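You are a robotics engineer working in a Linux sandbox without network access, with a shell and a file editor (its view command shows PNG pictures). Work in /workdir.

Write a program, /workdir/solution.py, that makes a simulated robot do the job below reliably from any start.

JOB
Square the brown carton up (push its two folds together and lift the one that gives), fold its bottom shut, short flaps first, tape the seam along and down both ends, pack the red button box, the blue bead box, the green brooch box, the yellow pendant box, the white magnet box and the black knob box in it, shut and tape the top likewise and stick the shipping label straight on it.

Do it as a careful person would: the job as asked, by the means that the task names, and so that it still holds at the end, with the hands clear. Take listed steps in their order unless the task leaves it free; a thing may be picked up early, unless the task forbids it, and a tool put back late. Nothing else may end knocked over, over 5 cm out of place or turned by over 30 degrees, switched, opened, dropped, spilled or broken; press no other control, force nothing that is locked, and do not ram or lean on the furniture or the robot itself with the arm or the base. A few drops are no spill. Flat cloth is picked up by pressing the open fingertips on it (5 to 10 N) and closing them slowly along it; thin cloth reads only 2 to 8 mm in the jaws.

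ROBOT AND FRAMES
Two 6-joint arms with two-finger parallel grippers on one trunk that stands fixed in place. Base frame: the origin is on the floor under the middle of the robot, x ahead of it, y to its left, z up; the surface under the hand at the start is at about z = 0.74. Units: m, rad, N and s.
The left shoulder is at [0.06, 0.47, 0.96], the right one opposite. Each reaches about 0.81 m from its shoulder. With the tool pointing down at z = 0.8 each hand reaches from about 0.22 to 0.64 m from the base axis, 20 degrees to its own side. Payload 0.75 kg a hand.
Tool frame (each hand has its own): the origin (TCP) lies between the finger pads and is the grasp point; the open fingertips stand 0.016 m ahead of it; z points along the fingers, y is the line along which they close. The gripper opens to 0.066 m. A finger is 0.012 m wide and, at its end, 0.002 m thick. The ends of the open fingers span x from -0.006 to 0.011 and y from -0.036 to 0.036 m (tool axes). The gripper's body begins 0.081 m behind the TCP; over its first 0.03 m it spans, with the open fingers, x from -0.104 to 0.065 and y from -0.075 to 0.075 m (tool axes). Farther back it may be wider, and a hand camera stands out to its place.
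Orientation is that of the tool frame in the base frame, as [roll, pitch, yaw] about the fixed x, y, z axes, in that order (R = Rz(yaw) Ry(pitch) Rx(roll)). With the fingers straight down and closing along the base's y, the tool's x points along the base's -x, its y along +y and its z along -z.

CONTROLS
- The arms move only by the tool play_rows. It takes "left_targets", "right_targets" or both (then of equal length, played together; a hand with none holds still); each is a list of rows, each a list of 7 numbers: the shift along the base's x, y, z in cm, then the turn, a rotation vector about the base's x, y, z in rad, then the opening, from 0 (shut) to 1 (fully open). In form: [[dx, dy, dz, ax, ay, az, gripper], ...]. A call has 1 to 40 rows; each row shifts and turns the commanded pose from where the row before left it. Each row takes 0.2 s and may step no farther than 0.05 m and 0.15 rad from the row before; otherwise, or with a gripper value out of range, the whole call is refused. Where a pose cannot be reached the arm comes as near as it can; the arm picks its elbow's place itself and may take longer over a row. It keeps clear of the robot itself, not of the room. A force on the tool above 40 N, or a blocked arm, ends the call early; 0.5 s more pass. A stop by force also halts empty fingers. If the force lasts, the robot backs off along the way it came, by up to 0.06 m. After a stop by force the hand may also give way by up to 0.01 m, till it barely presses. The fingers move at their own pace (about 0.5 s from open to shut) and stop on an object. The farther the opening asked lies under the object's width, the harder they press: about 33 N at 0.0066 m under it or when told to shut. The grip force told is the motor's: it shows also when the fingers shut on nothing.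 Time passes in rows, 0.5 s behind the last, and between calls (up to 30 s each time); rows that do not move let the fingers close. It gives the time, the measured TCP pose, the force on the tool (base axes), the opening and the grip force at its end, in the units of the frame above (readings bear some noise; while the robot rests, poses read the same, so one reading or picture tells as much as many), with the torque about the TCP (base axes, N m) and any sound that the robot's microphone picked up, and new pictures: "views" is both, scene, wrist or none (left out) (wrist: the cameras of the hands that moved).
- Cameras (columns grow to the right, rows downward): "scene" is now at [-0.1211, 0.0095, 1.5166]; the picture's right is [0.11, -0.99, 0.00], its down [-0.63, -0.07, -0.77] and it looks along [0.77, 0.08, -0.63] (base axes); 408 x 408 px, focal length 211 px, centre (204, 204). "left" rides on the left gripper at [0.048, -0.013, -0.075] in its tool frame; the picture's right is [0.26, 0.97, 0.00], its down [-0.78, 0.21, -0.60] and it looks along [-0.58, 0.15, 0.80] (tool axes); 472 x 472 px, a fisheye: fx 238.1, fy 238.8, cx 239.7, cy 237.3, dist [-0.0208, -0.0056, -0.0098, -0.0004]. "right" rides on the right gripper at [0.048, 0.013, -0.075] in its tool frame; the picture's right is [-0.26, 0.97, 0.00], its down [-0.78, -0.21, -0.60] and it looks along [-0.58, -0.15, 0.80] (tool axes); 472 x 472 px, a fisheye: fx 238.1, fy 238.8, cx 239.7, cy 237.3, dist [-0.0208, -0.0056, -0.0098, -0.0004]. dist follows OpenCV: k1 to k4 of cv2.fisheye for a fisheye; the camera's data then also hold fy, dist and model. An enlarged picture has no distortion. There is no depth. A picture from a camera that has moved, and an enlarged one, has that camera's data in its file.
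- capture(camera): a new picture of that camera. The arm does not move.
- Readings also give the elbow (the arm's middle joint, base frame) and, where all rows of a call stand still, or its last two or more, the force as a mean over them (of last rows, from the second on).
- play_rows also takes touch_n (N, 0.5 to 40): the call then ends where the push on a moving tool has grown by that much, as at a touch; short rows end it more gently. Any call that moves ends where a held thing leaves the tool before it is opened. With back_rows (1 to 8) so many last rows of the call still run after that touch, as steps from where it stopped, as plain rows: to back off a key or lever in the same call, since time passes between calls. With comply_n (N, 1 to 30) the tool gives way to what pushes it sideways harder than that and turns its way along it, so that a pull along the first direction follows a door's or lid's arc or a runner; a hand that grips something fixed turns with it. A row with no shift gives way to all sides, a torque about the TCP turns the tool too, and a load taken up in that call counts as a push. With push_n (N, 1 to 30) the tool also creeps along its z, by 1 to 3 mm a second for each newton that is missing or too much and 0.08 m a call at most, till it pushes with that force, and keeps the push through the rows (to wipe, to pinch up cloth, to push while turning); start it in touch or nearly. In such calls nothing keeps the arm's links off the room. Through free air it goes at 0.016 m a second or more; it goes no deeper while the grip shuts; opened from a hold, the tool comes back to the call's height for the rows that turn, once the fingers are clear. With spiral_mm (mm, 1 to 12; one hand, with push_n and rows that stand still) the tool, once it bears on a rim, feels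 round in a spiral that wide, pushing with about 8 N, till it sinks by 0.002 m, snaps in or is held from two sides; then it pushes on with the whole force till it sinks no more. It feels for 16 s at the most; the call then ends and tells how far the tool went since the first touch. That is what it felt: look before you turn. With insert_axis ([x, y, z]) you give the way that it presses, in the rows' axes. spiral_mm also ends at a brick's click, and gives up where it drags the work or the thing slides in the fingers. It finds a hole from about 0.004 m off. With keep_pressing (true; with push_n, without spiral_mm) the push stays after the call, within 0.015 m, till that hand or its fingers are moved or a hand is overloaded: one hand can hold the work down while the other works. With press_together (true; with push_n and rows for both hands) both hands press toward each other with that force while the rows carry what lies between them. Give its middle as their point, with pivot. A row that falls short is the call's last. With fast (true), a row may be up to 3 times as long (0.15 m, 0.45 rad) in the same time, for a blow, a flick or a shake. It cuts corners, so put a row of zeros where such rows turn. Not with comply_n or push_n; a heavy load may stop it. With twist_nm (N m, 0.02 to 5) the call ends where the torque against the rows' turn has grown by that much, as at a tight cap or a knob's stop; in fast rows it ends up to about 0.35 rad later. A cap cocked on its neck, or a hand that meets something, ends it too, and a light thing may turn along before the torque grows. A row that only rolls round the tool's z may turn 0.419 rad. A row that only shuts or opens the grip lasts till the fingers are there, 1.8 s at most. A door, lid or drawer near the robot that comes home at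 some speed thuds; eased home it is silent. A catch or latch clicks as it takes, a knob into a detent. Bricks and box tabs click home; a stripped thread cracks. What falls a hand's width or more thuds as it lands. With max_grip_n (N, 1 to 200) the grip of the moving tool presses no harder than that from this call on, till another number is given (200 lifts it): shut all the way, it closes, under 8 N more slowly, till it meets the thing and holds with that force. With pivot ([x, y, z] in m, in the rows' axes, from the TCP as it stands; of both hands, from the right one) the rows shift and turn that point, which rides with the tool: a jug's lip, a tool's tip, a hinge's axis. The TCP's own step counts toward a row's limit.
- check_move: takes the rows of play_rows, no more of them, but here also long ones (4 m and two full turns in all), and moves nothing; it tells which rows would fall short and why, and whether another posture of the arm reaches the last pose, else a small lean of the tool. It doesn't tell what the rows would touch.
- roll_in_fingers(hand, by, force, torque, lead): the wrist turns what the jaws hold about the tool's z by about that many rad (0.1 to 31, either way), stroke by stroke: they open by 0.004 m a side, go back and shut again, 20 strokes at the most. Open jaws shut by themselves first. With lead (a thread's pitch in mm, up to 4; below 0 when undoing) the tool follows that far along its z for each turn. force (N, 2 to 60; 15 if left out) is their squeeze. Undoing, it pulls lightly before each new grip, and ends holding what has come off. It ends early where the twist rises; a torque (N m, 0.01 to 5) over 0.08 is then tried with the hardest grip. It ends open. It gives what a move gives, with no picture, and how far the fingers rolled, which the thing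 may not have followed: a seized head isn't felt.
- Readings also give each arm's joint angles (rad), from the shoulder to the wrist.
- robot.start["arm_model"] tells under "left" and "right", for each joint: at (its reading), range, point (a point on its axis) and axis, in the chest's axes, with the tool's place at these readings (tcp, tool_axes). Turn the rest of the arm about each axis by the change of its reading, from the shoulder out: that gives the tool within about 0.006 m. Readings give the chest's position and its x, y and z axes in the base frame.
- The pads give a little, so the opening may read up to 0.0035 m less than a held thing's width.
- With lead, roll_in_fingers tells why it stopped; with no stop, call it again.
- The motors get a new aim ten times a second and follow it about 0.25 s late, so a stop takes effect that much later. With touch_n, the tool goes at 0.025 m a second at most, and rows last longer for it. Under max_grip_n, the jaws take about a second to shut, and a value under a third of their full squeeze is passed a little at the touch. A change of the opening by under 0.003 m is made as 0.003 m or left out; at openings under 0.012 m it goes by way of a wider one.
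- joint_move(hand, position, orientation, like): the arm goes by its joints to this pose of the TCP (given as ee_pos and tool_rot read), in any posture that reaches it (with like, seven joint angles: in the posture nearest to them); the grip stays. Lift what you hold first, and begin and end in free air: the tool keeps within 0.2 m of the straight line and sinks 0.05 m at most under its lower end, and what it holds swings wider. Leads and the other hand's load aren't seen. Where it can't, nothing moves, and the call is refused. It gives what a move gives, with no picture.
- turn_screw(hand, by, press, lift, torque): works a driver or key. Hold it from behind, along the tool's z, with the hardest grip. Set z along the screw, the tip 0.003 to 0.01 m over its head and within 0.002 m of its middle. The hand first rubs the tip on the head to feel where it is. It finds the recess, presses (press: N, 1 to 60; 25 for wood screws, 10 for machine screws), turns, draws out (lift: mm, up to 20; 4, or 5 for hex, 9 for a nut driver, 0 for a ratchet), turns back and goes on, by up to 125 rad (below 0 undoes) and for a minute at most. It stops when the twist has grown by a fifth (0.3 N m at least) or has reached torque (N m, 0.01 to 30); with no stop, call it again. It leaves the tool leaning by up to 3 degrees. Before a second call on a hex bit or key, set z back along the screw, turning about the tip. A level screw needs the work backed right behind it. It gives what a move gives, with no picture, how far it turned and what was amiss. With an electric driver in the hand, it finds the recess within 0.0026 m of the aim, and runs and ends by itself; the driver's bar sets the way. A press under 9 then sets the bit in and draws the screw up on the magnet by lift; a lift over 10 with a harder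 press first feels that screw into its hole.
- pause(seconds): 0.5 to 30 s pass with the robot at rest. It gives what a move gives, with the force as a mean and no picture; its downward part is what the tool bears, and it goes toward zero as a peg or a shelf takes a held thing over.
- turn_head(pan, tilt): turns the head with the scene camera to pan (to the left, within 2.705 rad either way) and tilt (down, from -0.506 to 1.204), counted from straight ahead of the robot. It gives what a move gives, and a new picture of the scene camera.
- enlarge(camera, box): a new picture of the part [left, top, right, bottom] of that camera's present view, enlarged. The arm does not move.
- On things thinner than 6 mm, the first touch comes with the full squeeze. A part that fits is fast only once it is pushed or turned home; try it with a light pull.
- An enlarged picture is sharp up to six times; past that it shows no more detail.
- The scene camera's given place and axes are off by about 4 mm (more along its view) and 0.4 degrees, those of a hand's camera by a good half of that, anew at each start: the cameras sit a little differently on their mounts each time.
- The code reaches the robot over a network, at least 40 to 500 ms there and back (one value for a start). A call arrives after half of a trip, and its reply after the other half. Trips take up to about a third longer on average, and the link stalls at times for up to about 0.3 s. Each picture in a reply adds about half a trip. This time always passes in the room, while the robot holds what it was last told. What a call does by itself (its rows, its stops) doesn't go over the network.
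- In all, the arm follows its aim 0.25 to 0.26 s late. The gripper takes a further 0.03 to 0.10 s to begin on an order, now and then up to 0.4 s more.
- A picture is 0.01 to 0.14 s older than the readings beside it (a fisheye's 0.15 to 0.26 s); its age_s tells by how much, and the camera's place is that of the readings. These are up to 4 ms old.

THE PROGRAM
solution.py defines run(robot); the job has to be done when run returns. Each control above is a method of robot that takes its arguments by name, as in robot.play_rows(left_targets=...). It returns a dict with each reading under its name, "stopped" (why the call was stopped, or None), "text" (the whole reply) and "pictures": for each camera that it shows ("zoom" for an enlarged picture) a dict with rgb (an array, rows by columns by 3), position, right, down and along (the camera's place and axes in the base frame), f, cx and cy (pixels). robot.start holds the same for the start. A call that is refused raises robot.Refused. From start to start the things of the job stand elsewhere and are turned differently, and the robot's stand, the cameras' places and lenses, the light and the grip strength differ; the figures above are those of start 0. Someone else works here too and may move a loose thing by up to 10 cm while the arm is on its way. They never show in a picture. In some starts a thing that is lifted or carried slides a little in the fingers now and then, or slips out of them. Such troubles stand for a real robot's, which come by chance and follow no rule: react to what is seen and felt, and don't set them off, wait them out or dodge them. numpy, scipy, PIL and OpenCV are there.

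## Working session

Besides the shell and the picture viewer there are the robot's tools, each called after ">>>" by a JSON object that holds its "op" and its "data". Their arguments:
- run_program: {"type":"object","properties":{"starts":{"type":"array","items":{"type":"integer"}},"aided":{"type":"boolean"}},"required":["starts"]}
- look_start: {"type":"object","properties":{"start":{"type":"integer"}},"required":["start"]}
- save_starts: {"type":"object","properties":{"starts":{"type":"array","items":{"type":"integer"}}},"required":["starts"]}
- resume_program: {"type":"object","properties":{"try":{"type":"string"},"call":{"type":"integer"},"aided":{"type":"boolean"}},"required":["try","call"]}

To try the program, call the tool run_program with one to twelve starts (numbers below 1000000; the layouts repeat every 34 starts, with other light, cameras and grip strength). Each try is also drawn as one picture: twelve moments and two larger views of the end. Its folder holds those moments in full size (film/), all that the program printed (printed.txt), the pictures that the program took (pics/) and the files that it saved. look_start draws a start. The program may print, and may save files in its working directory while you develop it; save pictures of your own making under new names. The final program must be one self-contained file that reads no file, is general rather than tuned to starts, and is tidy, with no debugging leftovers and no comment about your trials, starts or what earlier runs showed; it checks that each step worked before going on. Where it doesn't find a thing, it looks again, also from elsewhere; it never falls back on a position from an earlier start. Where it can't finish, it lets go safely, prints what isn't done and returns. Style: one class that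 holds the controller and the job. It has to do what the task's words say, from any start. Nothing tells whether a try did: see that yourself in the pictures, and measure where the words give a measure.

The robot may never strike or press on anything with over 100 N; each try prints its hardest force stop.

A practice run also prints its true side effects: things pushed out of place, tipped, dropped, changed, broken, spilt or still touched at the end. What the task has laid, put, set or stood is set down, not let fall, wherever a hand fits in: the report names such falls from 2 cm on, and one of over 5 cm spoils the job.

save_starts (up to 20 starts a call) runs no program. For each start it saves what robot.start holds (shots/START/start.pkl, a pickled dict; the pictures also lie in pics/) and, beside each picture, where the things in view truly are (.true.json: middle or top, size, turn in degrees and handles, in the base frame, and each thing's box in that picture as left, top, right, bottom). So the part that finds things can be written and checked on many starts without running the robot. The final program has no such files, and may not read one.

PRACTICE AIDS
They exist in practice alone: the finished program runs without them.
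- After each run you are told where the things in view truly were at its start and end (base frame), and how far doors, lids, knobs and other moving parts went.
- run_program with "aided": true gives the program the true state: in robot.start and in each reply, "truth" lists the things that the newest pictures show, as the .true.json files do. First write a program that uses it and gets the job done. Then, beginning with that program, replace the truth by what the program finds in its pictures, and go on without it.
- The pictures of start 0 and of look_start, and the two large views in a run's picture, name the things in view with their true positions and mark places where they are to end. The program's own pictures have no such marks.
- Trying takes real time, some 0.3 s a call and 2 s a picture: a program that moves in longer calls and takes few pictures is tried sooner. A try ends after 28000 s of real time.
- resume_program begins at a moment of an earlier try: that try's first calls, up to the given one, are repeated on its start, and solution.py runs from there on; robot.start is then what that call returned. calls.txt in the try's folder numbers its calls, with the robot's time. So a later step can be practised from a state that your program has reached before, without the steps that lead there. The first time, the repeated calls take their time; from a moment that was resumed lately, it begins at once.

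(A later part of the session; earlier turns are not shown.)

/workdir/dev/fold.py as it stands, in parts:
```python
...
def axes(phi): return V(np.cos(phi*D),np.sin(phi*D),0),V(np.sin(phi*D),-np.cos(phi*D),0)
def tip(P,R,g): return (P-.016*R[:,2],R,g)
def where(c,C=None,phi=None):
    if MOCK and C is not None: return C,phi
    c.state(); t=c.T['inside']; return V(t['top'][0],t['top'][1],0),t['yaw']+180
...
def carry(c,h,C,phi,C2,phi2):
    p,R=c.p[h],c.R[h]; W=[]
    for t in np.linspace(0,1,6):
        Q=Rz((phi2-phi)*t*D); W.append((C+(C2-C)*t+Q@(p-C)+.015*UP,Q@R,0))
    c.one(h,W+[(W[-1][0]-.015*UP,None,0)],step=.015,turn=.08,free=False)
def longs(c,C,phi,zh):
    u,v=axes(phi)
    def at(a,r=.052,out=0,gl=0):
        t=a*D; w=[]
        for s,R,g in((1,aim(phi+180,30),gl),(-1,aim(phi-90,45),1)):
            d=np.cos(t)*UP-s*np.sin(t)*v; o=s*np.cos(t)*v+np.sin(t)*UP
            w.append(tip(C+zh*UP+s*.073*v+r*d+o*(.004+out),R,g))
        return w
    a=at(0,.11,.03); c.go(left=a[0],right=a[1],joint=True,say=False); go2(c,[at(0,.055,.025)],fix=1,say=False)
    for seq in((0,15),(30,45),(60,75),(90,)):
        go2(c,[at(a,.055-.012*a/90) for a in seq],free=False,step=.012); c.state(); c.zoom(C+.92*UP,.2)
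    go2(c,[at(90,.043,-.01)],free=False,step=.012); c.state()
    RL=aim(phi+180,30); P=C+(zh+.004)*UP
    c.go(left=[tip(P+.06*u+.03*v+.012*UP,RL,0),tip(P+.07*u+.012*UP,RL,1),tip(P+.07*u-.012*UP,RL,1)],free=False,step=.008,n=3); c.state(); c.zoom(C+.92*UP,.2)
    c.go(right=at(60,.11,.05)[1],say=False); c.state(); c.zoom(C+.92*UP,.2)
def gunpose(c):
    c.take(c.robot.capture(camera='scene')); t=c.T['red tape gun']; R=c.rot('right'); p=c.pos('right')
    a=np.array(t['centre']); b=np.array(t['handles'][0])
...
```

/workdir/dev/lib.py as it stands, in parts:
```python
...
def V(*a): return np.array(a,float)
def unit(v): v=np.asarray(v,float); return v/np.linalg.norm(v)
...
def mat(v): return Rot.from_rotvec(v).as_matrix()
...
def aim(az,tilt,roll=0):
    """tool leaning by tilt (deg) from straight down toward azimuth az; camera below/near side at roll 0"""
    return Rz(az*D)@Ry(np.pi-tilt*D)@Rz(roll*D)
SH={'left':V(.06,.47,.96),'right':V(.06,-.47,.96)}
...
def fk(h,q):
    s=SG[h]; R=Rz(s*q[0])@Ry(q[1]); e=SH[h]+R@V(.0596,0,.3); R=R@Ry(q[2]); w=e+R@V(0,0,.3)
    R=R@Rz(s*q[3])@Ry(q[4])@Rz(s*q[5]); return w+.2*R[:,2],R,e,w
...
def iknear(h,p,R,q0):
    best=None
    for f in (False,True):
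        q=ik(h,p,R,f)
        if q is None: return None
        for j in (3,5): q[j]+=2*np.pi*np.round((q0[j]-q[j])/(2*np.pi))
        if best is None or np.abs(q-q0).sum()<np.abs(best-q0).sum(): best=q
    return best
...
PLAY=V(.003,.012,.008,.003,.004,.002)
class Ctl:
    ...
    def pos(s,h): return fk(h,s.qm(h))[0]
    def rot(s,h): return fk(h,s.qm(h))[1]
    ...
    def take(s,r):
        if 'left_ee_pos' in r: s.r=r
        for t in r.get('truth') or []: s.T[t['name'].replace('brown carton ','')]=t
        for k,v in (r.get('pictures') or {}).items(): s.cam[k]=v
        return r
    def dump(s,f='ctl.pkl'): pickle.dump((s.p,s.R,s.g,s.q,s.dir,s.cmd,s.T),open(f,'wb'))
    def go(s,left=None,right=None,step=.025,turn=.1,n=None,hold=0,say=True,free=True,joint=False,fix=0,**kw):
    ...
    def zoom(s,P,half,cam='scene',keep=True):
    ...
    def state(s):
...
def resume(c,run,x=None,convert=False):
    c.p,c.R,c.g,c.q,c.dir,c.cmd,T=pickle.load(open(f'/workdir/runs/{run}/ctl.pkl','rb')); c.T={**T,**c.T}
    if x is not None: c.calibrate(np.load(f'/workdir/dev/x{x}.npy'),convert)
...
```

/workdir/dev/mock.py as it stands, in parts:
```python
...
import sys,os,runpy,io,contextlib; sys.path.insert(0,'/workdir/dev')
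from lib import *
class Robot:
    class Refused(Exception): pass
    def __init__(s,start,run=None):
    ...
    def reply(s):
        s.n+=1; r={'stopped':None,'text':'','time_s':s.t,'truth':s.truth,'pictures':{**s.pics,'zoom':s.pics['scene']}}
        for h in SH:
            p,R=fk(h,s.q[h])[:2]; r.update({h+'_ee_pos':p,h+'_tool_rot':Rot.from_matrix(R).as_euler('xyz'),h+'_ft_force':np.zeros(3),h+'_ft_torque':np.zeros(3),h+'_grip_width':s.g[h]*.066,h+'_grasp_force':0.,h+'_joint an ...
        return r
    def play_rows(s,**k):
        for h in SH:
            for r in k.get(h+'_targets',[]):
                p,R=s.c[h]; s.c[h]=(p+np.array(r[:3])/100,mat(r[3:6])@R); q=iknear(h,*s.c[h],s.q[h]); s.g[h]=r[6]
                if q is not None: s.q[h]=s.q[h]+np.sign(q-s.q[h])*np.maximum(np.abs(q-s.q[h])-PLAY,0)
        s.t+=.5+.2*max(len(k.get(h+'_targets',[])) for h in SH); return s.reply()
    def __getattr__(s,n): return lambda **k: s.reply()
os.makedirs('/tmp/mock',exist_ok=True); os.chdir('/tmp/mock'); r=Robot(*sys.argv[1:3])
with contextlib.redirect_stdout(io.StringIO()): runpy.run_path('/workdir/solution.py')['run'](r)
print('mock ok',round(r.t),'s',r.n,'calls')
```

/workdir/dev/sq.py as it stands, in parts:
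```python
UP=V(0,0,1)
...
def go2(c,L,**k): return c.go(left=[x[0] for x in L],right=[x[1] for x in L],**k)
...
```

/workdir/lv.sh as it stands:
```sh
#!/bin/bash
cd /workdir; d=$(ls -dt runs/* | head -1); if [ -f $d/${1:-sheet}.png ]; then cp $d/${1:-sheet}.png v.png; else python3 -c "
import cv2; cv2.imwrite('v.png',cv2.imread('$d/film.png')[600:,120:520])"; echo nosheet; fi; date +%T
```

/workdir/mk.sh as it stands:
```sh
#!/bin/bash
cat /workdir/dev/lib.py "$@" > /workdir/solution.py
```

View /workdir/v.png

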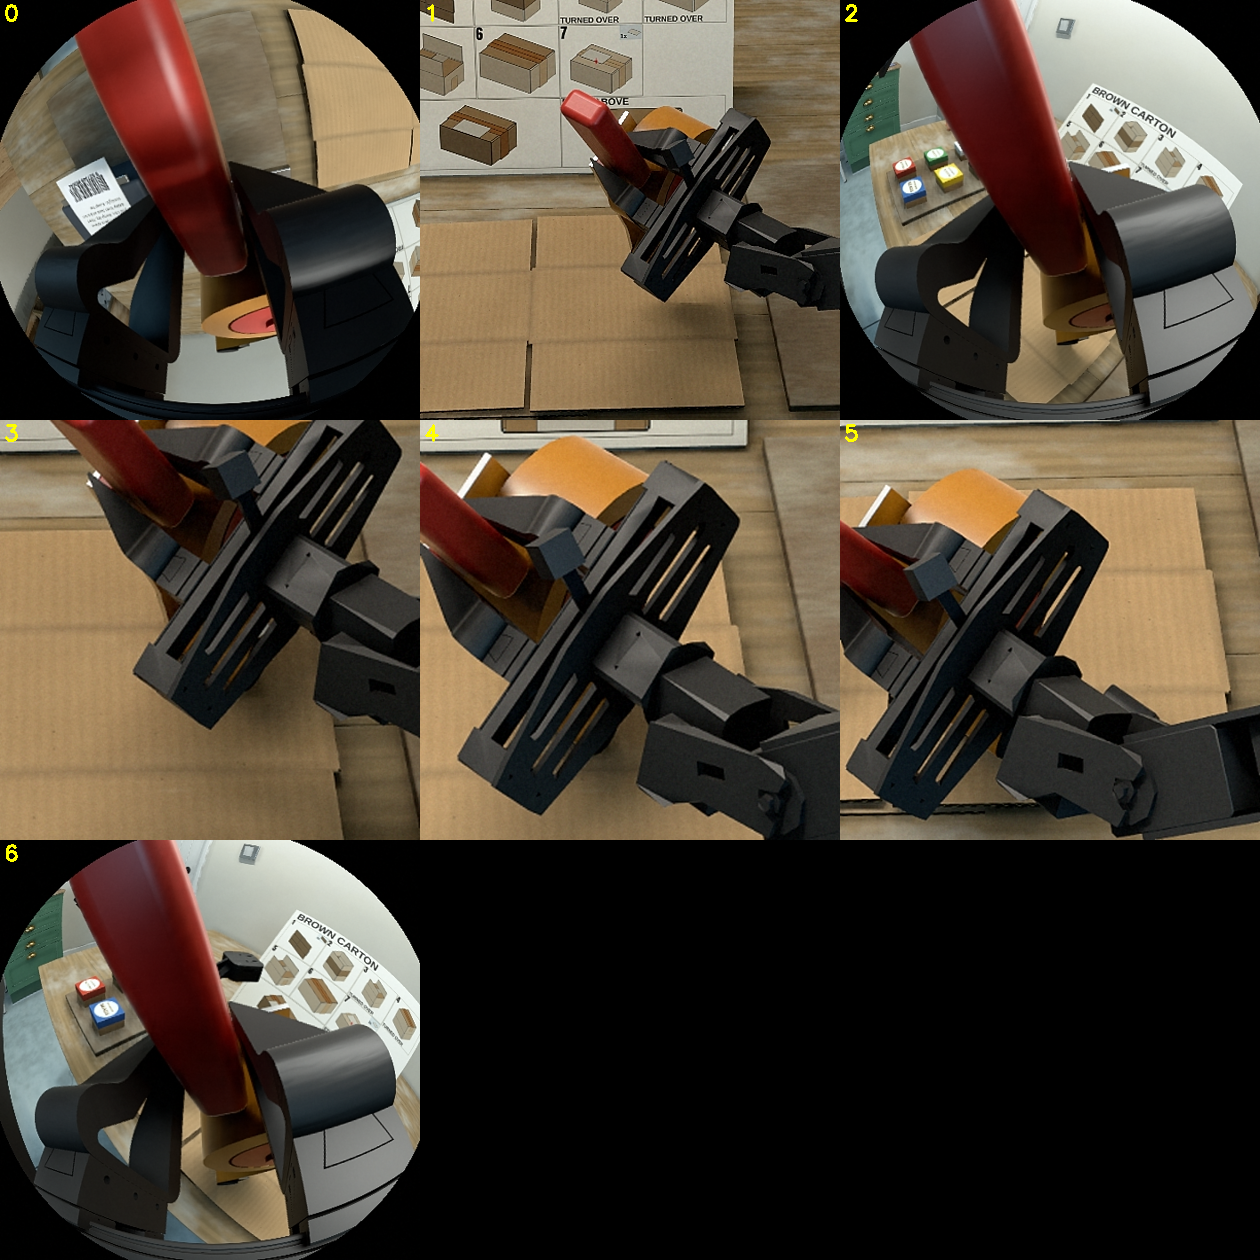

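```bash
cd /workdir && cat > dev/e22.py <<'E'
def gunbeta(c):
    c.take(c.robot.capture(camera='right')); c.take(c.robot.capture(camera='scene')); t=c.T['red tape gun']; R=c.rot('right'); p=c.pos('right')
    a=R.T@(np.array(t['centre'])-p); b=R.T@(np.array(t['handles'][0])-p); d=a-b
    print('   gun in tool',np.round(a*1000),np.round(b*1000),'beta %.1f yaw %.1f'%(np.arctan2(d[2],abs(d[0]))/D,np.arcsin(d[1]/np.linalg.norm(d))/D))
    return a,b
def main(c):
    resume(c,'040_start4',4,False); C,phi=where(c,V(.391,.023,0),82); zh=.912
    c.go(right=[(c.p['right']+V(0,-.05,.04),None,1),(V(.36,-.27,1.05),aim(60,20),1)],say=False)
    carry(c,'left',C,phi,V(.42,.08,0),145); C,phi=where(c,V(.42,.08,0),145)
    u,v=axes(phi)
    c.go(left=(None,None,.25),hold=3,free=False,say=False); c.go(left=(c.p['left']-.1*c.R['left'][:,2],None,.25),say=False); c.state()
    c.go(left=(C+.1*u+.05*v+1.07*UP,aim(phi+180,30),0),say=False); C,phi=where(c,C,phi); c.zoom(C+.92*UP,.2)
    longs(c,C,phi,zh); C,phi=where(c,C,phi)
    c.go(right=(V(.36,-.27,1.0),aim(90,5),.7),say=False); c.take(c.robot.turn_head(pan=-.3,tilt=.8))
    H=np.array(c.T['red tape gun']['handles'][0]) if not MOCK else V(.41,-.278,.781); H=H+V(.05,0,0); R=aim(180,0)
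    c.go(right=(H+V(0,0,.06),R,.7),fix=1,say=False); c.go(right=(H+V(0,0,-.008),R,.7),fix=1,step=.012)
    c.go(right=(None,None,0),hold=4,free=False)
    if not MOCK: gunbeta(c)
    c.go(right=(H+V(0,0,.17),None,0))
    if not MOCK: gunbeta(c)
    c.dump()
E
./mk.sh dev/sq.py dev/fold.py dev/e22.py; timeout 60 python3 dev/mock.py 4 040_start4
```

```text
mock ok 39 s 36 calls
```

>>> {"op": "resume_program", "data": {"try": "040_start4", "call": 113, "aided": true}}

```text
start 4: the program crashed; ended at 129 s after 15 calls; force stops 0; side effects: carton back bottom is still touched; carton front bottom is still touched; picture: runs/041_start4/film.png
truly, at the start (base frame, m): red button box middle [0.395, 0.397, 0.769], turned -87.0 degrees; brown carton inside top [0.423, 0.1, 0.818], turned -90.0 degrees; blue bead box middle [0.395, 0.303, 0.769], turned -94.0 degrees; green brooch box middle [0.485, 0.397, 0.769], turned -89.0 degrees; yellow pendant box middle [0.485, 0.303, 0.769], turned -87.0 degrees; white magnet box middle [0.575, 0.397, 0.769], turned -94.0 degrees; black knob box middle [0.575, 0.303, 0.769], turned -89.0 degrees; shipping label middle [0.5, -0.407, 0.827], turned -90.0 degrees; brown carton back bottom flap middle [0.379, -0.05, 0.751], turned to 0.0 degrees (shut 90.0, open 0.0); brown carton front bottom flap middle [0.379, 0.1, 0.742], turned to 0.0 degrees (shut 90.0, open 0.0); brown carton left bottom flap middle [0.383, 0.13, 0.748], turned to 0.0 degrees (shut 90.0, open 0.0); brown carton back wall middle [0.466, -0.05, 0.751], turned to 178.0 degrees (shut 90.0, open 0.0); brown carton left wall middle [0.465, 0.13, 0.748], turned to 2.0 degrees (shut 90.0, open 0.0); brown carton back top flap middle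 [0.552, -0.05, 0.751], turned to 0.0 degrees (shut 90.0, open 0.0); brown carton front top flap middle [0.552, 0.1, 0.742], turned to 0.0 degrees (shut 90.0, open 0.0); brown carton left top flap middle [0.548, 0.13, 0.748], turned to 0.0 degrees (shut 90.0, open 0.0)
truly, at the end (base frame, m): brown carton middle [0.454, 0.213, 0.881], turned -45.0 degrees; red button box middle [0.395, 0.397, 0.769], turned -87.0 degrees; brown carton inside top [0.509, 0.242, 0.943], turned -45.0 degrees; blue bead box middle [0.394, 0.306, 0.769], turned -92.0 degrees; green brooch box middle [0.485, 0.397, 0.769], turned -89.0 degrees; shipping label middle [0.5, -0.407, 0.827], turned -90.0 degrees; brown carton left bottom flap middle [0.463, 0.286, 0.964], turned to 89.2 degrees (shut 90.0, open 0.0); brown carton front bottom flap middle [0.479, 0.212, 0.944], turned to 77.4 degrees (shut 90.0, open 0.0); brown carton back bottom flap middle [0.556, 0.26, 0.999], turned to 22.5 degrees (shut 90.0, open 0.0); brown carton left wall middle [0.44, 0.331, 0.935], turned to 88.4 degrees (shut 90.0, open 0.0); brown carton back wall middle [0.57, 0.303, 0.927], turned to 91.6 degrees (shut 90.0, open 0.0); brown carton right bottom flap middle [0.557, 0.193, 0.926], turned to 88.6 degrees (shut 90.0, open 0.0); brown carton left top flap middle [0.443, 0.366, 0.86], turned to 0.0 degrees (shut 90.0, open 0.0); brown carton right wall middle [0.584, 0.186, 0.874], turned to 88.4 degrees (shut 90.0, open 0.0); brown carton front top flap middle [0.459, 0.251, 0.803], turned to 2.7 degrees (shut 90.0, open 0.0); order board middle [0.485, 0.35, 0.746], turned -90.0 degrees
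truly, parts that move: brown carton back bottom flap turns from 90 (shut) to 0 (open) degrees: 0 at the start, -1.4 to 83 on the way, 22.5 at the end; brown carton front bottom flap turns from 90 (shut) to 0 (open) degrees: 0 at the start, 0 to 86.4 on the way, 77.4 at the end; brown carton left bottom flap turns from 90 (shut) to 0 (open) degrees: 0 at the start, 0 to 93.3 on the way, 89.2 at the end; brown carton back wall turns from 90 (shut) to 0 (open) degrees: 178 at the start, 87.3 to 178 on the way, 91.6 at the end; brown carton left wall turns from 90 (shut) to 0 (open) degrees: 2 at the start, 2 to 92.6 on the way, 88.4 at the end; brown carton back top flap turns from 90 (shut) to 0 (open) degrees: 0 at the start, 0 to 2.8 on the way, 0.2 at the end; brown carton front top flap turns from 90 (shut) to 0 (open) degrees: 0 at the start, -9.6 to 2.7 on the way, 2.7 at the end; brown carton left top flap turns from 90 (shut) to 0 (open) degrees: 0 at the start, 0 to 0 on the way, 0 at the end
    C[0.315, 0.035, 0.864] yaw-98.0 tilt90 bbf=41 bw=88 fbf=51 in[0.391, 0.023, 0.906] -98.0 lbf=91 lw=92 rbf=89 rw=92
t115 l[317  72 926] e[-2 -3  5] r1.9 F[ 2 -3  7] w3.0/33
    C[0.373, 0.015, 0.866] yaw-35.0 tilt91 bbf=38 fbf=49 ftf=1 in[0.418, 0.078, 0.907] -35.0 lbf=90 ltf=0 lw=89 rbf=86
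    C[0.329, 0.088, 0.902] yaw-42.0 tilt106 bbf=38 bw=90 fbf=27 ftf=-1 in[0.387, 0.152, 0.921] -42.0 lbf=86 ltf=0 lw=90 rbf=85
    C[0.372, 0.181, 0.922] yaw-37.0 tilt79 bbf=37 bw=89 fbf=15 ftf=-1 in[0.435, 0.215, 0.972] -37.0 lbf=86 ltf=0 lw=91 rbf=85 rw=91
t129 l[471 274 991] e[ 5  4 13] r2.1 F[ 4  2 14] w0.0/26 r[389 155 976] e[-1  0  0] r0.7 F[ -8 -14  -3]
    C[0.454, 0.213, 0.881] yaw-45.0 tilt72 bbf=22 btf=0 bw=92 fbf=77 ftf=3 in[0.509, 0.242, 0.943] -45.0 lbf=89 ltf=0 lw=88 rbf=89 rw=88
Traceback (most recent call last):
  File "solution.py", line 171, in run
    try: main(c)
         ~~~~^^^
  File "solution.py", line 307, in main
    longs(c,C,phi,zh); C,phi=where(c,C,phi)
    ~~~~~^^^^^^^^^^^^
  File "solution.py", line 286, in longs
    go2(c,[at(a,.055-.012*a/90) for a in seq],free=False,step=.012); c.state(); c.zoom(C+.92*UP,.2)
    ~~~^^^^^^^^^^^^^^^^^^^^^^^^^^^^^^^^^^^^^^^^^^^^^^^^^^^^^^^^^^^^
  File "solution.py", line 186, in go2
    def go2(c,L,**k): return c.go(left=[x[0] for x in L],right=[x[1] for x in L],**k)
                             ~~~~^^^^^^^^^^^^^^^^^^^^^^^^^^^^^^^^^^^^^^^^^^^^^^^^^^^^
  File "solution.py", line 107, in go
    assert okq(q1),(h,p+(p1-p)*t,q1)
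           ~~~^^^^
AssertionError: ('right', array([0.4005, 0.1692, 0.9651]), None)
```

```bash
cd /workdir && ./lv.sh
```

```text
14:31:46
```

View /workdir/v.png

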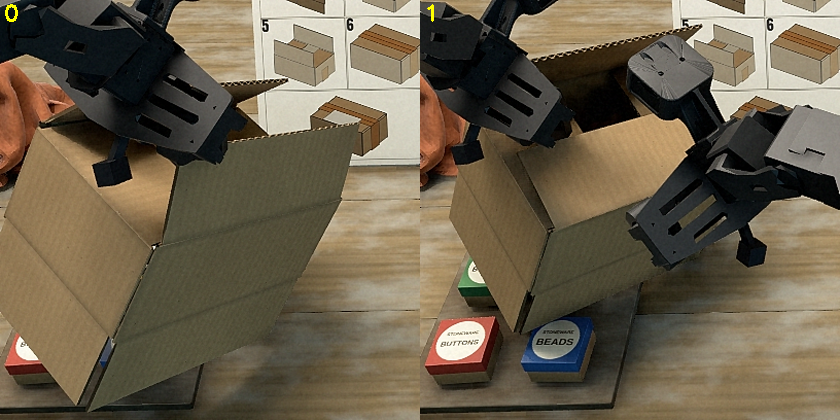

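```bash
cd /workdir && python3 - <<'E'
s=open('dev/e22.py').read()
s=s.replace("""    carry(c,'left',C,phi""","""    u,v=axes(phi); H=C-.073*v+zh*UP; p,R=c.p['left'],c.R['left']
    c.go(left=[(H+mat(-u*a*D)@(p-H),mat(-u*a*D)@R,0) for a in(10,20,30,38)],free=False,step=.012,turn=.08); C,phi=where(c,C,phi)
    carry(c,'left',C,phi""").replace("(None,None,.25),hold=3","(None,None,.4),hold=3").replace("[:,2],None,.25),say=False); c.state()","[:,2],None,.4),say=False); c.state(); assert MOCK or c.T['inside']['top'][2]<.91")
open('dev/e22.py','w').write(s)
E
./mk.sh dev/sq.py dev/fold.py dev/e22.py; timeout 60 python3 dev/mock.py 4 040_start4
```

```text
mock ok 41 s 37 calls
```

>>> {"op": "resume_program", "data": {"try": "040_start4", "call": 113, "aided": true}}

```text
start 4: the program ran to its end; ended at 159 s after 48 calls; force stops 1, the hardest at 53 N; side effects: tape gun is still touched; carton back bottom is still touched; picture: runs/042_start4/film.png
truly, at the start (base frame, m): red button box middle [0.395, 0.397, 0.769], turned -87.0 degrees; brown carton inside top [0.423, 0.1, 0.818], turned -90.0 degrees; blue bead box middle [0.395, 0.303, 0.769], turned -94.0 degrees; green brooch box middle [0.485, 0.397, 0.769], turned -89.0 degrees; yellow pendant box middle [0.485, 0.303, 0.769], turned -87.0 degrees; white magnet box middle [0.575, 0.397, 0.769], turned -94.0 degrees; black knob box middle [0.575, 0.303, 0.769], turned -89.0 degrees; shipping label middle [0.5, -0.407, 0.827], turned -90.0 degrees; brown carton back bottom flap middle [0.379, -0.05, 0.751], turned to 0.0 degrees (shut 90.0, open 0.0); brown carton front bottom flap middle [0.379, 0.1, 0.742], turned to 0.0 degrees (shut 90.0, open 0.0); brown carton left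 bottom flap middle [0.383, 0.13, 0.748], turned to 0.0 degrees (shut 90.0, open 0.0); brown carton back wall middle [0.466, -0.05, 0.751], turned to 178.0 degrees (shut 90.0, open 0.0); brown carton left wall middle [0.465, 0.13, 0.748], turned to 2.0 degrees (shut 90.0, open 0.0); brown carton back top flap middle [0.552, -0.05, 0.751], turned to 0.0 degrees (shut 90.0, open 0.0); brown carton front top flap middle [0.552, 0.1, 0.742], turned to 0.0 degrees (shut 90.0, open 0.0); brown carton left top flap middle [0.548, 0.13, 0.748], turned to 0.0 degrees (shut 90.0, open 0.0)
truly, at the end (base frame, m): brown carton middle [0.36, 0.025, 0.864], turned -3.0 degrees; red button box middle [0.395, 0.397, 0.769], turned -87.0 degrees; brown carton inside top [0.364, 0.102, 0.906], turned -3.0 degrees; blue bead box middle [0.395, 0.303, 0.769], turned -94.0 degrees; green brooch box middle [0.485, 0.397, 0.769], turned -89.0 degrees; yellow pendant box middle [0.485, 0.303, 0.769], turned -87.0 degrees; shipping label middle [0.5, -0.407, 0.827], turned -90.0 degrees; brown carton back bottom flap middle [0.367, 0.144, 0.928], turned to 65.5 degrees (shut 90.0, open 0.0); red tape gun middle [0.507, -0.26, 0.932], turned 0.0 degrees; brown carton left bottom flap middle [0.296, 0.106, 0.91], turned to 88.0 degrees (shut 90.0, open 0.0); brown carton back wall middle [0.37, 0.179, 0.864], turned to 90.4 degrees (shut 90.0, open 0.0); brown carton front bottom flap middle [0.361, 0.055, 0.936], turned to 51.1 degrees (shut 90.0, open 0.0); brown carton right bottom flap middle [0.433, 0.098, 0.91], turned to 88.2 degrees (shut 90.0, open 0.0); brown carton left wall middle [0.258, 0.108, 0.864], turned to 89.6 degrees (shut 90.0, open 0.0); brown carton right wall middle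 [0.471, 0.096, 0.865], turned to 89.6 degrees (shut 90.0, open 0.0); brown carton back top flap middle [0.37, 0.179, 0.778], turned to -0.9 degrees (shut 90.0, open 0.0)
truly, parts that move: brown carton back bottom flap turns from 90 (shut) to 0 (open) degrees: 0 at the start, 0 to 90.3 on the way, 65.5 at the end; brown carton front bottom flap turns from 90 (shut) to 0 (open) degrees: 0 at the start, 0 to 90.3 on the way, 51.1 at the end; brown carton left bottom flap turns from 90 (shut) to 0 (open) degrees: 0 at the start, 0 to 91 on the way, 88 at the end; brown carton back wall turns from 90 (shut) to 0 (open) degrees: 178 at the start, 87.9 to 178 on the way, 90.4 at the end; brown carton left wall turns from 90 (shut) to 0 (open) degrees: 2 at the start, 2 to 92.1 on the way, 89.6 at the end; brown carton back top flap turns from 90 (shut) to 0 (open) degrees: 0 at the start, -1.4 to 0 on the way, -0.9 at the end; brown carton front top flap turns from 90 (shut) to 0 (open) degrees: 0 at the start, -0.5 to 15 on the way, 15 at the end; brown carton left top flap turns from 90 (shut) to 0 (open) degrees: 0 at the start, 0 to 0 on the way, 0 at the end
6 -2  4] w2.6/33
    C[0.317, 0.033, 0.864] yaw-98.0 tilt90 bbf=39 bw=90 fbf=15 ftf=-0 lbf=86 ltf=0 lw=90 rbf=85
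t117 l[305  88 933] e[-9 20  8] r18.7 F[-3  4 -1] w2.2/33
   STOP ["left hand out of reach, approached as far as the arm can: row 12 (row 12: the arm can't ta"]
    C[0.349, 0.024, 0.868] yaw-53.0 tilt89 bbf=38 bw=90 fbf=14 ftf=-0 lbf=86 ltf=0 lw=90 rbf=85 rw=90
    C[0.312, 0.045, 0.864] yaw-50.0 tilt90 bbf=37 bw=90 fbf=22 ftf=-0 in[0.371, 0.094, 0.906] -50.0 lbf=86 ltf=0 lw=90 rbf=85
    C[0.312, 0.045, 0.864] yaw-50.0 tilt90 bbf=37 bw=90 fbf=22 in[0.371, 0.094, 0.906] -50.0 lbf=86 lw=90 rbf=85 rw=90
t131 l[417 142 974] e[ 3  1 -5] r0.5 F[ 6 -6  1] w0.0/26 r[315  46 974] e[ 1 -1 -1] r0.3 F[-3 -8 -2]
    C[0.312, 0.045, 0.864] yaw-50.0 tilt90 bbf=37 bw=90 fbf=22 ftf=-0 lbf=86 ltf=0 lw=90 rbf=85
t132 l[402 128 965] e[4 2 2] r0.6 F[2 1 4] w0.0/26 r[331  61 964] e[0 0 3] r0.7 F[ -4 -10   2]
    C[0.313, 0.046, 0.864] yaw-50.0 tilt90 bbf=46 bw=90 fbf=42 ftf=0 lbf=87 ltf=0 lw=90 rbf=86
t134 l[393 122 947] e[4 2 6] r1.1 F[2 0 7] w0.0/26 r[340  68 950] e[ 1  1 11] r1.3 F[-5 -8  7]
    C[0.313, 0.046, 0.864] yaw-50.0 tilt90 bbf=72 bw=90 fbf=64 ftf=-0 lbf=89 ltf=0 lw=90 rbf=88
t135 l[391 119 936] e[2 0 6] r1.0 F[-1  0  9] w0.0/26 r[342  70 938] e[ 3  2 11] r1.6 F[2 3 8]
    C[0.312, 0.045, 0.864] yaw-50.0 tilt90 bbf=86 bw=90 fbf=81 ftf=0 in[0.371, 0.095, 0.906] -50.0 lbf=89 lw=90 rbf=89
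t136 l[391 117 932] e[ 2 -2 12] r1.7 F[-1  2 17] w0.0/26 r[342  70 931] e[ 3  2 14] r1.6 F[ 2  4 11]
    C[0.312, 0.045, 0.864] yaw-50.0 tilt90 bbf=90 bw=90 fbf=90 ftf=1 in[0.371, 0.094, 0.906] -50.0 lbf=90 lw=90 rbf=90
t140 l[333 158 948] e[12  5 30] r3.5 F[0 2 1]
   STOP ['stopped in row 15 (left hand): the force on the tool passed its limit at 53 N (the reading']
    C[0.296, 0.021, 0.861] yaw-38.0 tilt89 bbf=74 bw=88 fbf=90 ftf=15 lbf=90 ltf=0 lw=92 rbf=90
    C[0.36, 0.025, 0.864] yaw-3.0 tilt90 bbf=65 btf=-1 bw=90 fbf=51 in[0.364, 0.102, 0.906] -3.0 lbf=88 ltf=0 lw=90 rbf=88
    C[0.36, 0.025, 0.864] yaw-3.0 tilt90 bbf=65 btf=-1 bw=90 fbf=51 in[0.364, 0.102, 0.906] -3.0 lbf=88 ltf=0 lw=90 rbf=88
t154 r[ 458 -278  781] e[-2  0  8] r0.5 F[1 0 3] w45.9/0
t155 r[ 461 -278  772] e[ 1  0 -1] r0.3 F[-6 -4  2] w45.9/0
t156 r[ 461 -278  772] e[ 1  0 -1] r0.1 F[3 0 0] w21.8/33
   gun in tool [ 41. -17.  -9.] [-52.  -1.  -9.] beta -0.1 yaw -9.8
t158 r[ 462 -278  938] e[  2   0 -13] r1.8 F[-1  0 -8] w21.8/33
   gun in tool [ 45. -18.   3.] [-44.  -0. -24.] beta 16.9 yaw -10.5
```

```bash
cd /workdir && ./lv.sh
```

```text
14:34:23
```

View /workdir/v.png

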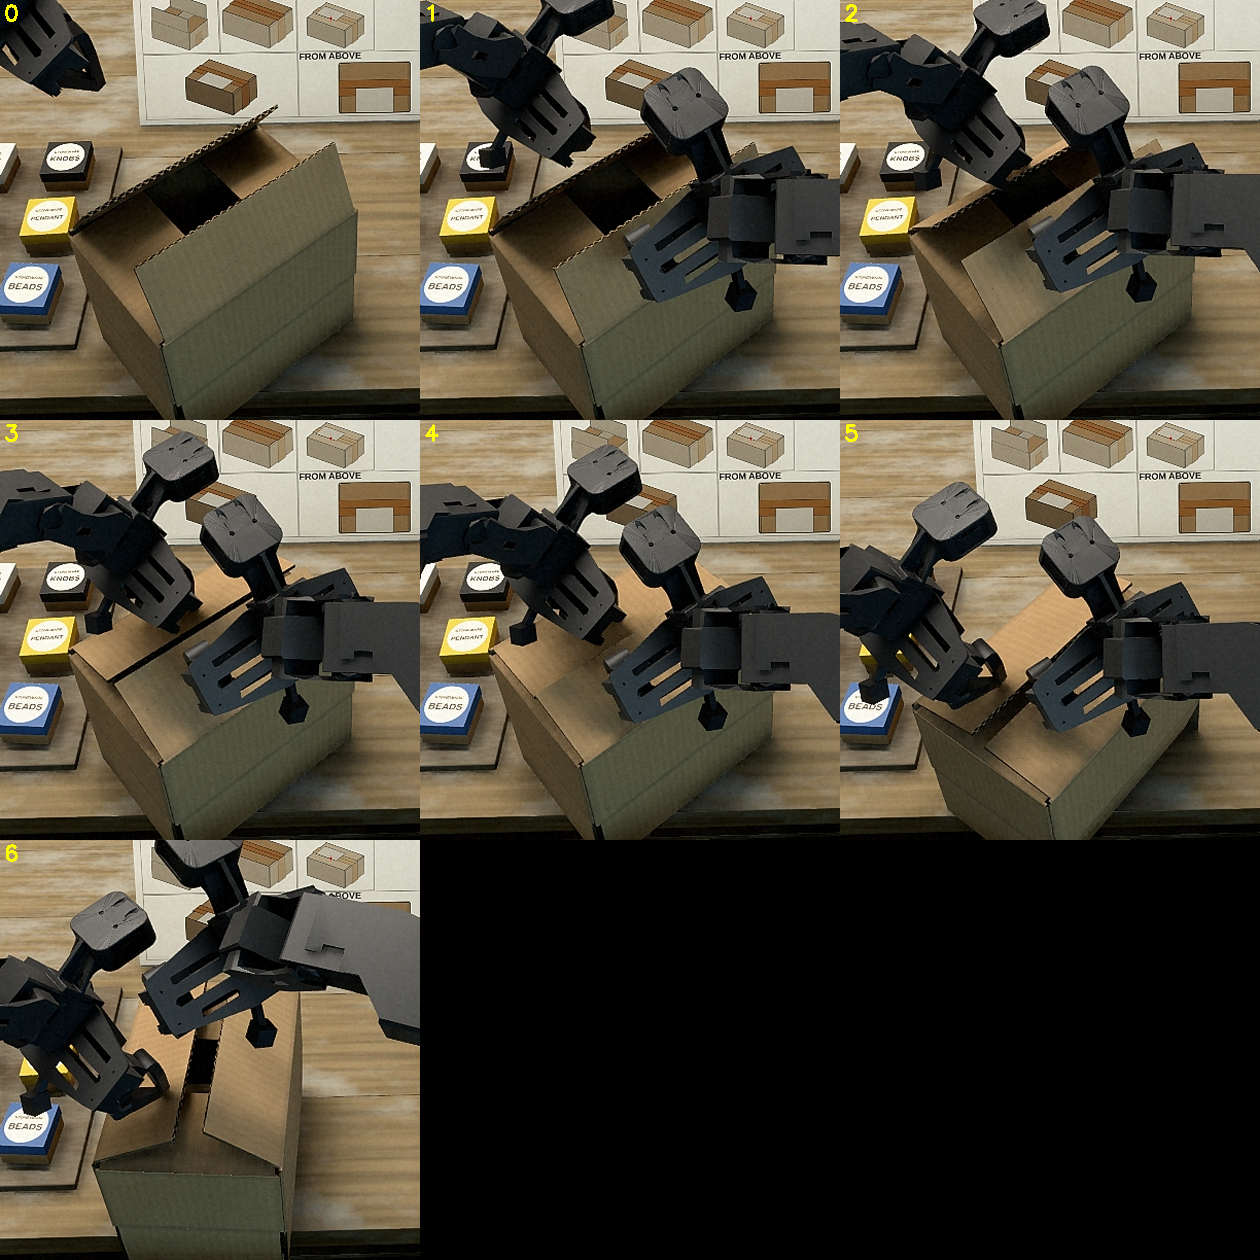

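```bash
cd /workdir && grep -h "can't" runs/042_start4/*.txt | head -3; cat > dev/body.py <<'E'
from lib import *
def boxpts(lo,hi,d=.012):
    ax=[np.linspace(a,b,max(2,int(np.ceil((b-a)/d))+1)) for a,b in zip(lo,hi)]
    P=np.array(np.meshgrid(*ax)).reshape(3,-1).T
    return P[(np.isclose(P,lo)|np.isclose(P,hi)).any(1)]
HAND=np.vstack([boxpts((-.028,-.078,-.10),(.028,.078,-.075)),boxpts((.04,-.025,-.095),(.065,.025,-.07)),boxpts((-.118,-.026,-.14),(-.065,.026,-.093)),boxpts((-.065,-.015,-.14),(0,.015,-.11)),boxpts((-.03,-.03,-.2),(.03,.03,-.1))])
def fingers(g):
    P=[]
    for z in np.linspace(.016,-.07,10):
        k=min(1,(.016-z)/.066)
        P+=[(x*(.006+.022*k),s*(g*.033+t*(.002+.024*k)),z) for x in(-1,0,1) for s in(-1,1) for t in(0,1)]
    return np.array(P)
def cloud(h,q,g):
    p,R,e,w=fk(h,q); A=np.vstack([HAND,fingers(g)])@R.T+p
    ax=unit(w-e); a=unit(np.cross(ax,V(0,0,1))); b=np.cross(ax,a)
    F=[e+(w-e)*t+.035*(np.cos(k)*a+np.sin(k)*b) for t in np.linspace(0,1.1,16) for k in np.arange(8)*np.pi/4]
    return np.vstack([A,F])
E
python3 - <<'E'
s=open('/workdir/dev/mock.py').read()
s=s.replace("from lib import *","from lib import *\nfrom body import cloud\nfrom scipy.spatial import cKDTree")
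old=s[s.index("    def play_rows"):s.index("    def __getattr__")]
new='''    def play_rows(s,**k):
        n=max(len(k.get(h+'_targets',[])) for h in SH); dm=9; jm=(0,); zm=9
        for i in range(n):
            for h in SH:
                if h+'_targets' not in k: continue
                r=k[h+'_targets'][i]; p,R=s.c[h]; s.c[h]=(p+np.array(r[:3])/100,mat(r[3:6])@R); q=iknear(h,*s.c[h],s.q[h]); s.g[h]=r[6]
                if q is not None:
                    jm=max(jm,(np.abs(q-s.q[h]).max(),h,q[4])); s.q[h]=s.q[h]+np.sign(q-s.q[h])*np.maximum(np.abs(q-s.q[h])-PLAY,0)
            a,b=[cloud(h,s.q[h],s.g[h]) for h in SH]; dm=min(dm,cKDTree(a).query(b)[0].min())
        if dm<.025 or jm[0]>.3:
            f=sys._getframe(); L=[]
            while f: L+=[f'{f.f_code.co_name}:{f.f_lineno}'] if 'solution' in f.f_code.co_filename else []; f=f.f_back
            print('WARN',L[1:3],'gap %.3f'%dm,'joint step',jm,file=sys.stderr)
        s.t+=.5+.2*n; return s.reply()
'''
open('/workdir/dev/mock.py','w').write(s.replace(old,new))
E
timeout 100 python3 dev/mock.py 4 040_start4; sed -n '290,294p' solution.py
```

```text
   STOP ["left hand out of reach, approached as far as the arm can: row 12 (row 12: the arm can't ta"]
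mock ok 41 s 37 calls
    c.go(right=at(60,.11,.05)[1],say=False); c.state(); c.zoom(C+.92*UP,.2)
def gunpose(c):
    c.take(c.robot.capture(camera='scene')); t=c.T['red tape gun']; R=c.rot('right'); p=c.pos('right')
    a=np.array(t['centre']); b=np.array(t['handles'][0])
    print('   gun',a,b,t['yaw'],t['tilt'],'in tool',R.T@(a-p),R.T@(b-p)); return tWARN ['one:134', 'carry:275'] gap 0.259 joint step (np.float64(1.2861251722781473), 'left', np.float64(0.06358121865128206))
WARN ['main:308', 'run:171'] gap 0.299 joint step (np.float64(0.35096997777686134), 'left', np.float64(0.4821749865408514))
WARN ['go2:186', 'longs:286'] gap 0.023 joint step (np.float64(0.034828203491056975), 'right', np.float64(0.4945287075820898))
WARN ['go2:186', 'longs:286'] gap 0.007 joint step (np.float64(0.02940085715436247), 'right', np.float64(0.46815572384831855))
WARN ['go2:186', 'longs:286'] gap 0.005 joint step (np.float64(0.03702674233612202), 'left', np.float64(0.6093727824672169))
WARN ['go2:186', 'longs:287'] gap 0.005 joint step (np.float64(0.03273190467072973), 'left', np.float64(0.5806408777964872))
WARN ['longs:289', 'main:309'] gap 0.001 joint step (np.float64(0.0375520472630666), 'left', np.float64(0.5847881623587664))
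WARN ['longs:290', 'main:309'] gap 0.002 joint step (np.float64(0.0987305677074155), 'right', np.float64(0.7651467523921059))
WARN ['main:310', 'run:171'] gap 0.003 joint step (np.float64(0.10557367286610847), 'right', np.float64(0.7886417033546919))
```

```bash
cd /workdir && python3 - <<'E'
s=open('dev/fold.py').read()
a=s.index('def longs'); b=s.index('def gunpose')
s=s[:a]+'''def longs(c,C,phi,zh):
    u,v=axes(phi)
    def at(a,r=.052,out=0):
        t=a*D; w=[]
        for s,R in((1,aim(phi+180,35)),(-1,aim(phi-90,62))):
            d=np.cos(t)*UP-s*np.sin(t)*v; o=s*np.cos(t)*v+np.sin(t)*UP
            w.append(tip(C+.005*s*u+zh*UP+s*.073*v+r*d+o*(.004+out),R,0))
        return w
    a=at(10,.11,.03); c.go(left=a[0],right=a[1],joint=True,say=False); go2(c,[at(10,.055,.02)],fix=1,say=False)
    go2(c,[at(a,.055-.014*a/90) for a in (15,30,45,60,75,90)]+[at(90,.041,-.008)],free=False,step=.012,hold=6); c.state()
    go2(c,[at(75,.045),at(55,.05),at(35,.06,.02)],free=False,step=.012,say=False)
    RL=aim(phi+180,35); P=C+(zh+.004)*UP+.07*u
    c.go(right=(c.p['right']-.1*v+.05*UP,None,0),left=[(c.p['left']+.03*UP,None,0),tip(P+.08*UP,RL,1)],say=False); C,phi=where(c,C,phi); c.zoom(C+.92*UP,.2)
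    u,v=axes(phi); RL=aim(phi+180,35); P=C+(zh+.004)*UP+.07*u
    c.go(left=tip(P+.06*UP,RL,1),fix=1,say=False)
    c.go(left=tip(P-.012*UP,RL,1),free=False,step=.008); c.state(); c.zoom(C+.92*UP,.2)
'''+s[b:]
open('dev/fold.py','w').write(s)
s=open('dev/e22.py').read()
a=s.index("    u,v=axes(phi); H=C"); b=s.index("    carry(c"); blk=s[a:b]
s=s[:a]+s[b:]
s=s.replace("    u,v=axes(phi)\n",blk+"    u,v=axes(phi)\n").replace("(10,20,30,38)","(10,20,30)")
open('dev/e22.py','w').write(s)
E
./mk.sh dev/sq.py dev/fold.py dev/e22.py; timeout 60 python3 dev/mock.py 4 040_start4
```

```text
Traceback (most recent call last):
  File "/workdir/dev/mock.py", line 38, in <module>
    with contextlib.redirect_stdout(io.StringIO()): runpy.run_path('/workdir/solution.py')['run'](r)
                                                    ~~~~~~~~~~~~~~~~~~~~~~~~~~~~~~~~~~~~~~~~~~~~~^^^
  File "/workdir/solution.py", line 171, in run
    try: main(c)
         ~~~~^^^
  File "/workdir/solution.py", line 306, in main
    c.go(left=[(H+mat(-u*a*D)@(p-H),mat(-u*a*D)@R,0) for a in(10,20,30)],free=False,step=.012,turn=.08); C,phi=where(c,C,phi)
    ~~~~^^^^^^^^^^^^^^^^^^^^^^^^^^^^^^^^^^^^^^^^^^^^^^^^^^^^^^^^^^^^^^^^^^^^^^^^^^^^^^^^^^^^^^^^^^^^^^^
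  File "/workdir/solution.py", line 107, in go
    assert okq(q1),(h,p+(p1-p)*t,q1)
           ~~~^^^^
AssertionError: ('left', array([0.3166, 0.0713, 0.9238]), array([ 1.018 ,  0.1268,  2.2057,  3.2487,  0.125 , -2.5657]))
```

```bash
cd /workdir && python3 - <<'E'
s=open('dev/e22.py').read()
a=s.index("    carry(c"); b=s.index("    c.go(left=(None,None,.4)")
s=s[:a]+'''    u,v=axes(phi); H=C-.073*v+zh*UP; p,R=c.p['left'],c.R['left']
    c.go(left=[(H+mat(-u*a*D)@(p-H),mat(-u*a*D)@R,0) for a in(10,20,30)],free=False,step=.012,turn=.08,say=False)
    Q=mat(u*20*D); c.go(left=(None,None,.4),hold=2,free=False,say=False)
    c.go(left=(H+Q@(.05*u+.045*UP),Q@aim(phi+180,18),.4),fix=1,say=False); c.go(left=(None,None,0),hold=3,free=False); C,phi=where(c,C,phi)
    carry(c,'left',C,phi,V(.42,.08,0),145); C,phi=where(c,V(.42,.08,0),145); u,v=axes(phi)
'''+s[b:]
s=s.replace("c.p['left']-.1*c.R","c.p['left']-.07*c.R")
open('dev/e22.py','w').write(s)
E
./mk.sh dev/sq.py dev/fold.py dev/e22.py; timeout 60 python3 dev/mock.py 4 040_start4
```

```text
WARN ['go2:186', 'longs:284'] gap 0.123 joint step (np.float64(1.534936379369181), 'right', np.float64(-0.003497586303718766))
WARN ['longs:288', 'main:311'] gap 0.092 joint step (np.float64(0.5948665273278921), 'right', np.float64(-0.0005575443110896426))
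Traceback (most recent call last):
  File "/workdir/dev/mock.py", line 38, in <module>
    with contextlib.redirect_stdout(io.StringIO()): runpy.run_path('/workdir/solution.py')['run'](r)
                                                    ~~~~~~~~~~~~~~~~~~~~~~~~~~~~~~~~~~~~~~~~~~~~~^^^
  File "/workdir/solution.py", line 171, in run
    try: main(c)
         ~~~~^^^
  File "/workdir/solution.py", line 312, in main
    c.go(right=(V(.36,-.27,1.0),aim(90,5),.7),say=False); c.take(c.robot.turn_head(pan=-.3,tilt=.8))
    ~~~~^^^^^^^^^^^^^^^^^^^^^^^^^^^^^^^^^^^^^^^^^^^^^^^^
  File "/workdir/solution.py", line 107, in go
    assert okq(q1),(h,p+(p1-p)*t,q1)
           ~~~^^^^
AssertionError: ('right', array([ 0.3281, -0.0812,  1.0297]), array([ 0.9412, -0.0772,  2.081 ,  3.4485, -0.1435, -3.501 ]))
```

```bash
cd /workdir && sed -i 's/aim(phi-90,62)/aim(phi-50,50)/' dev/fold.py && sed -i 's/aim(90,5),.7),say=False)/aim(90,5),.7),joint=True,say=False)/' dev/e22.py; ./mk.sh dev/sq.py dev/fold.py dev/e22.py; timeout 60 python3 dev/mock.py 4 040_start4
```

```text
mock ok 44 s 29 callsWARN ['go2:186', 'longs:285'] gap 0.006 joint step (np.float64(0.047733737333489845), 'right', np.float64(0.9052913449113464))
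WARN ['go2:186', 'longs:286'] gap 0.003 joint step (np.float64(0.04136498371493802), 'right', np.float64(0.9125754392127604))
```

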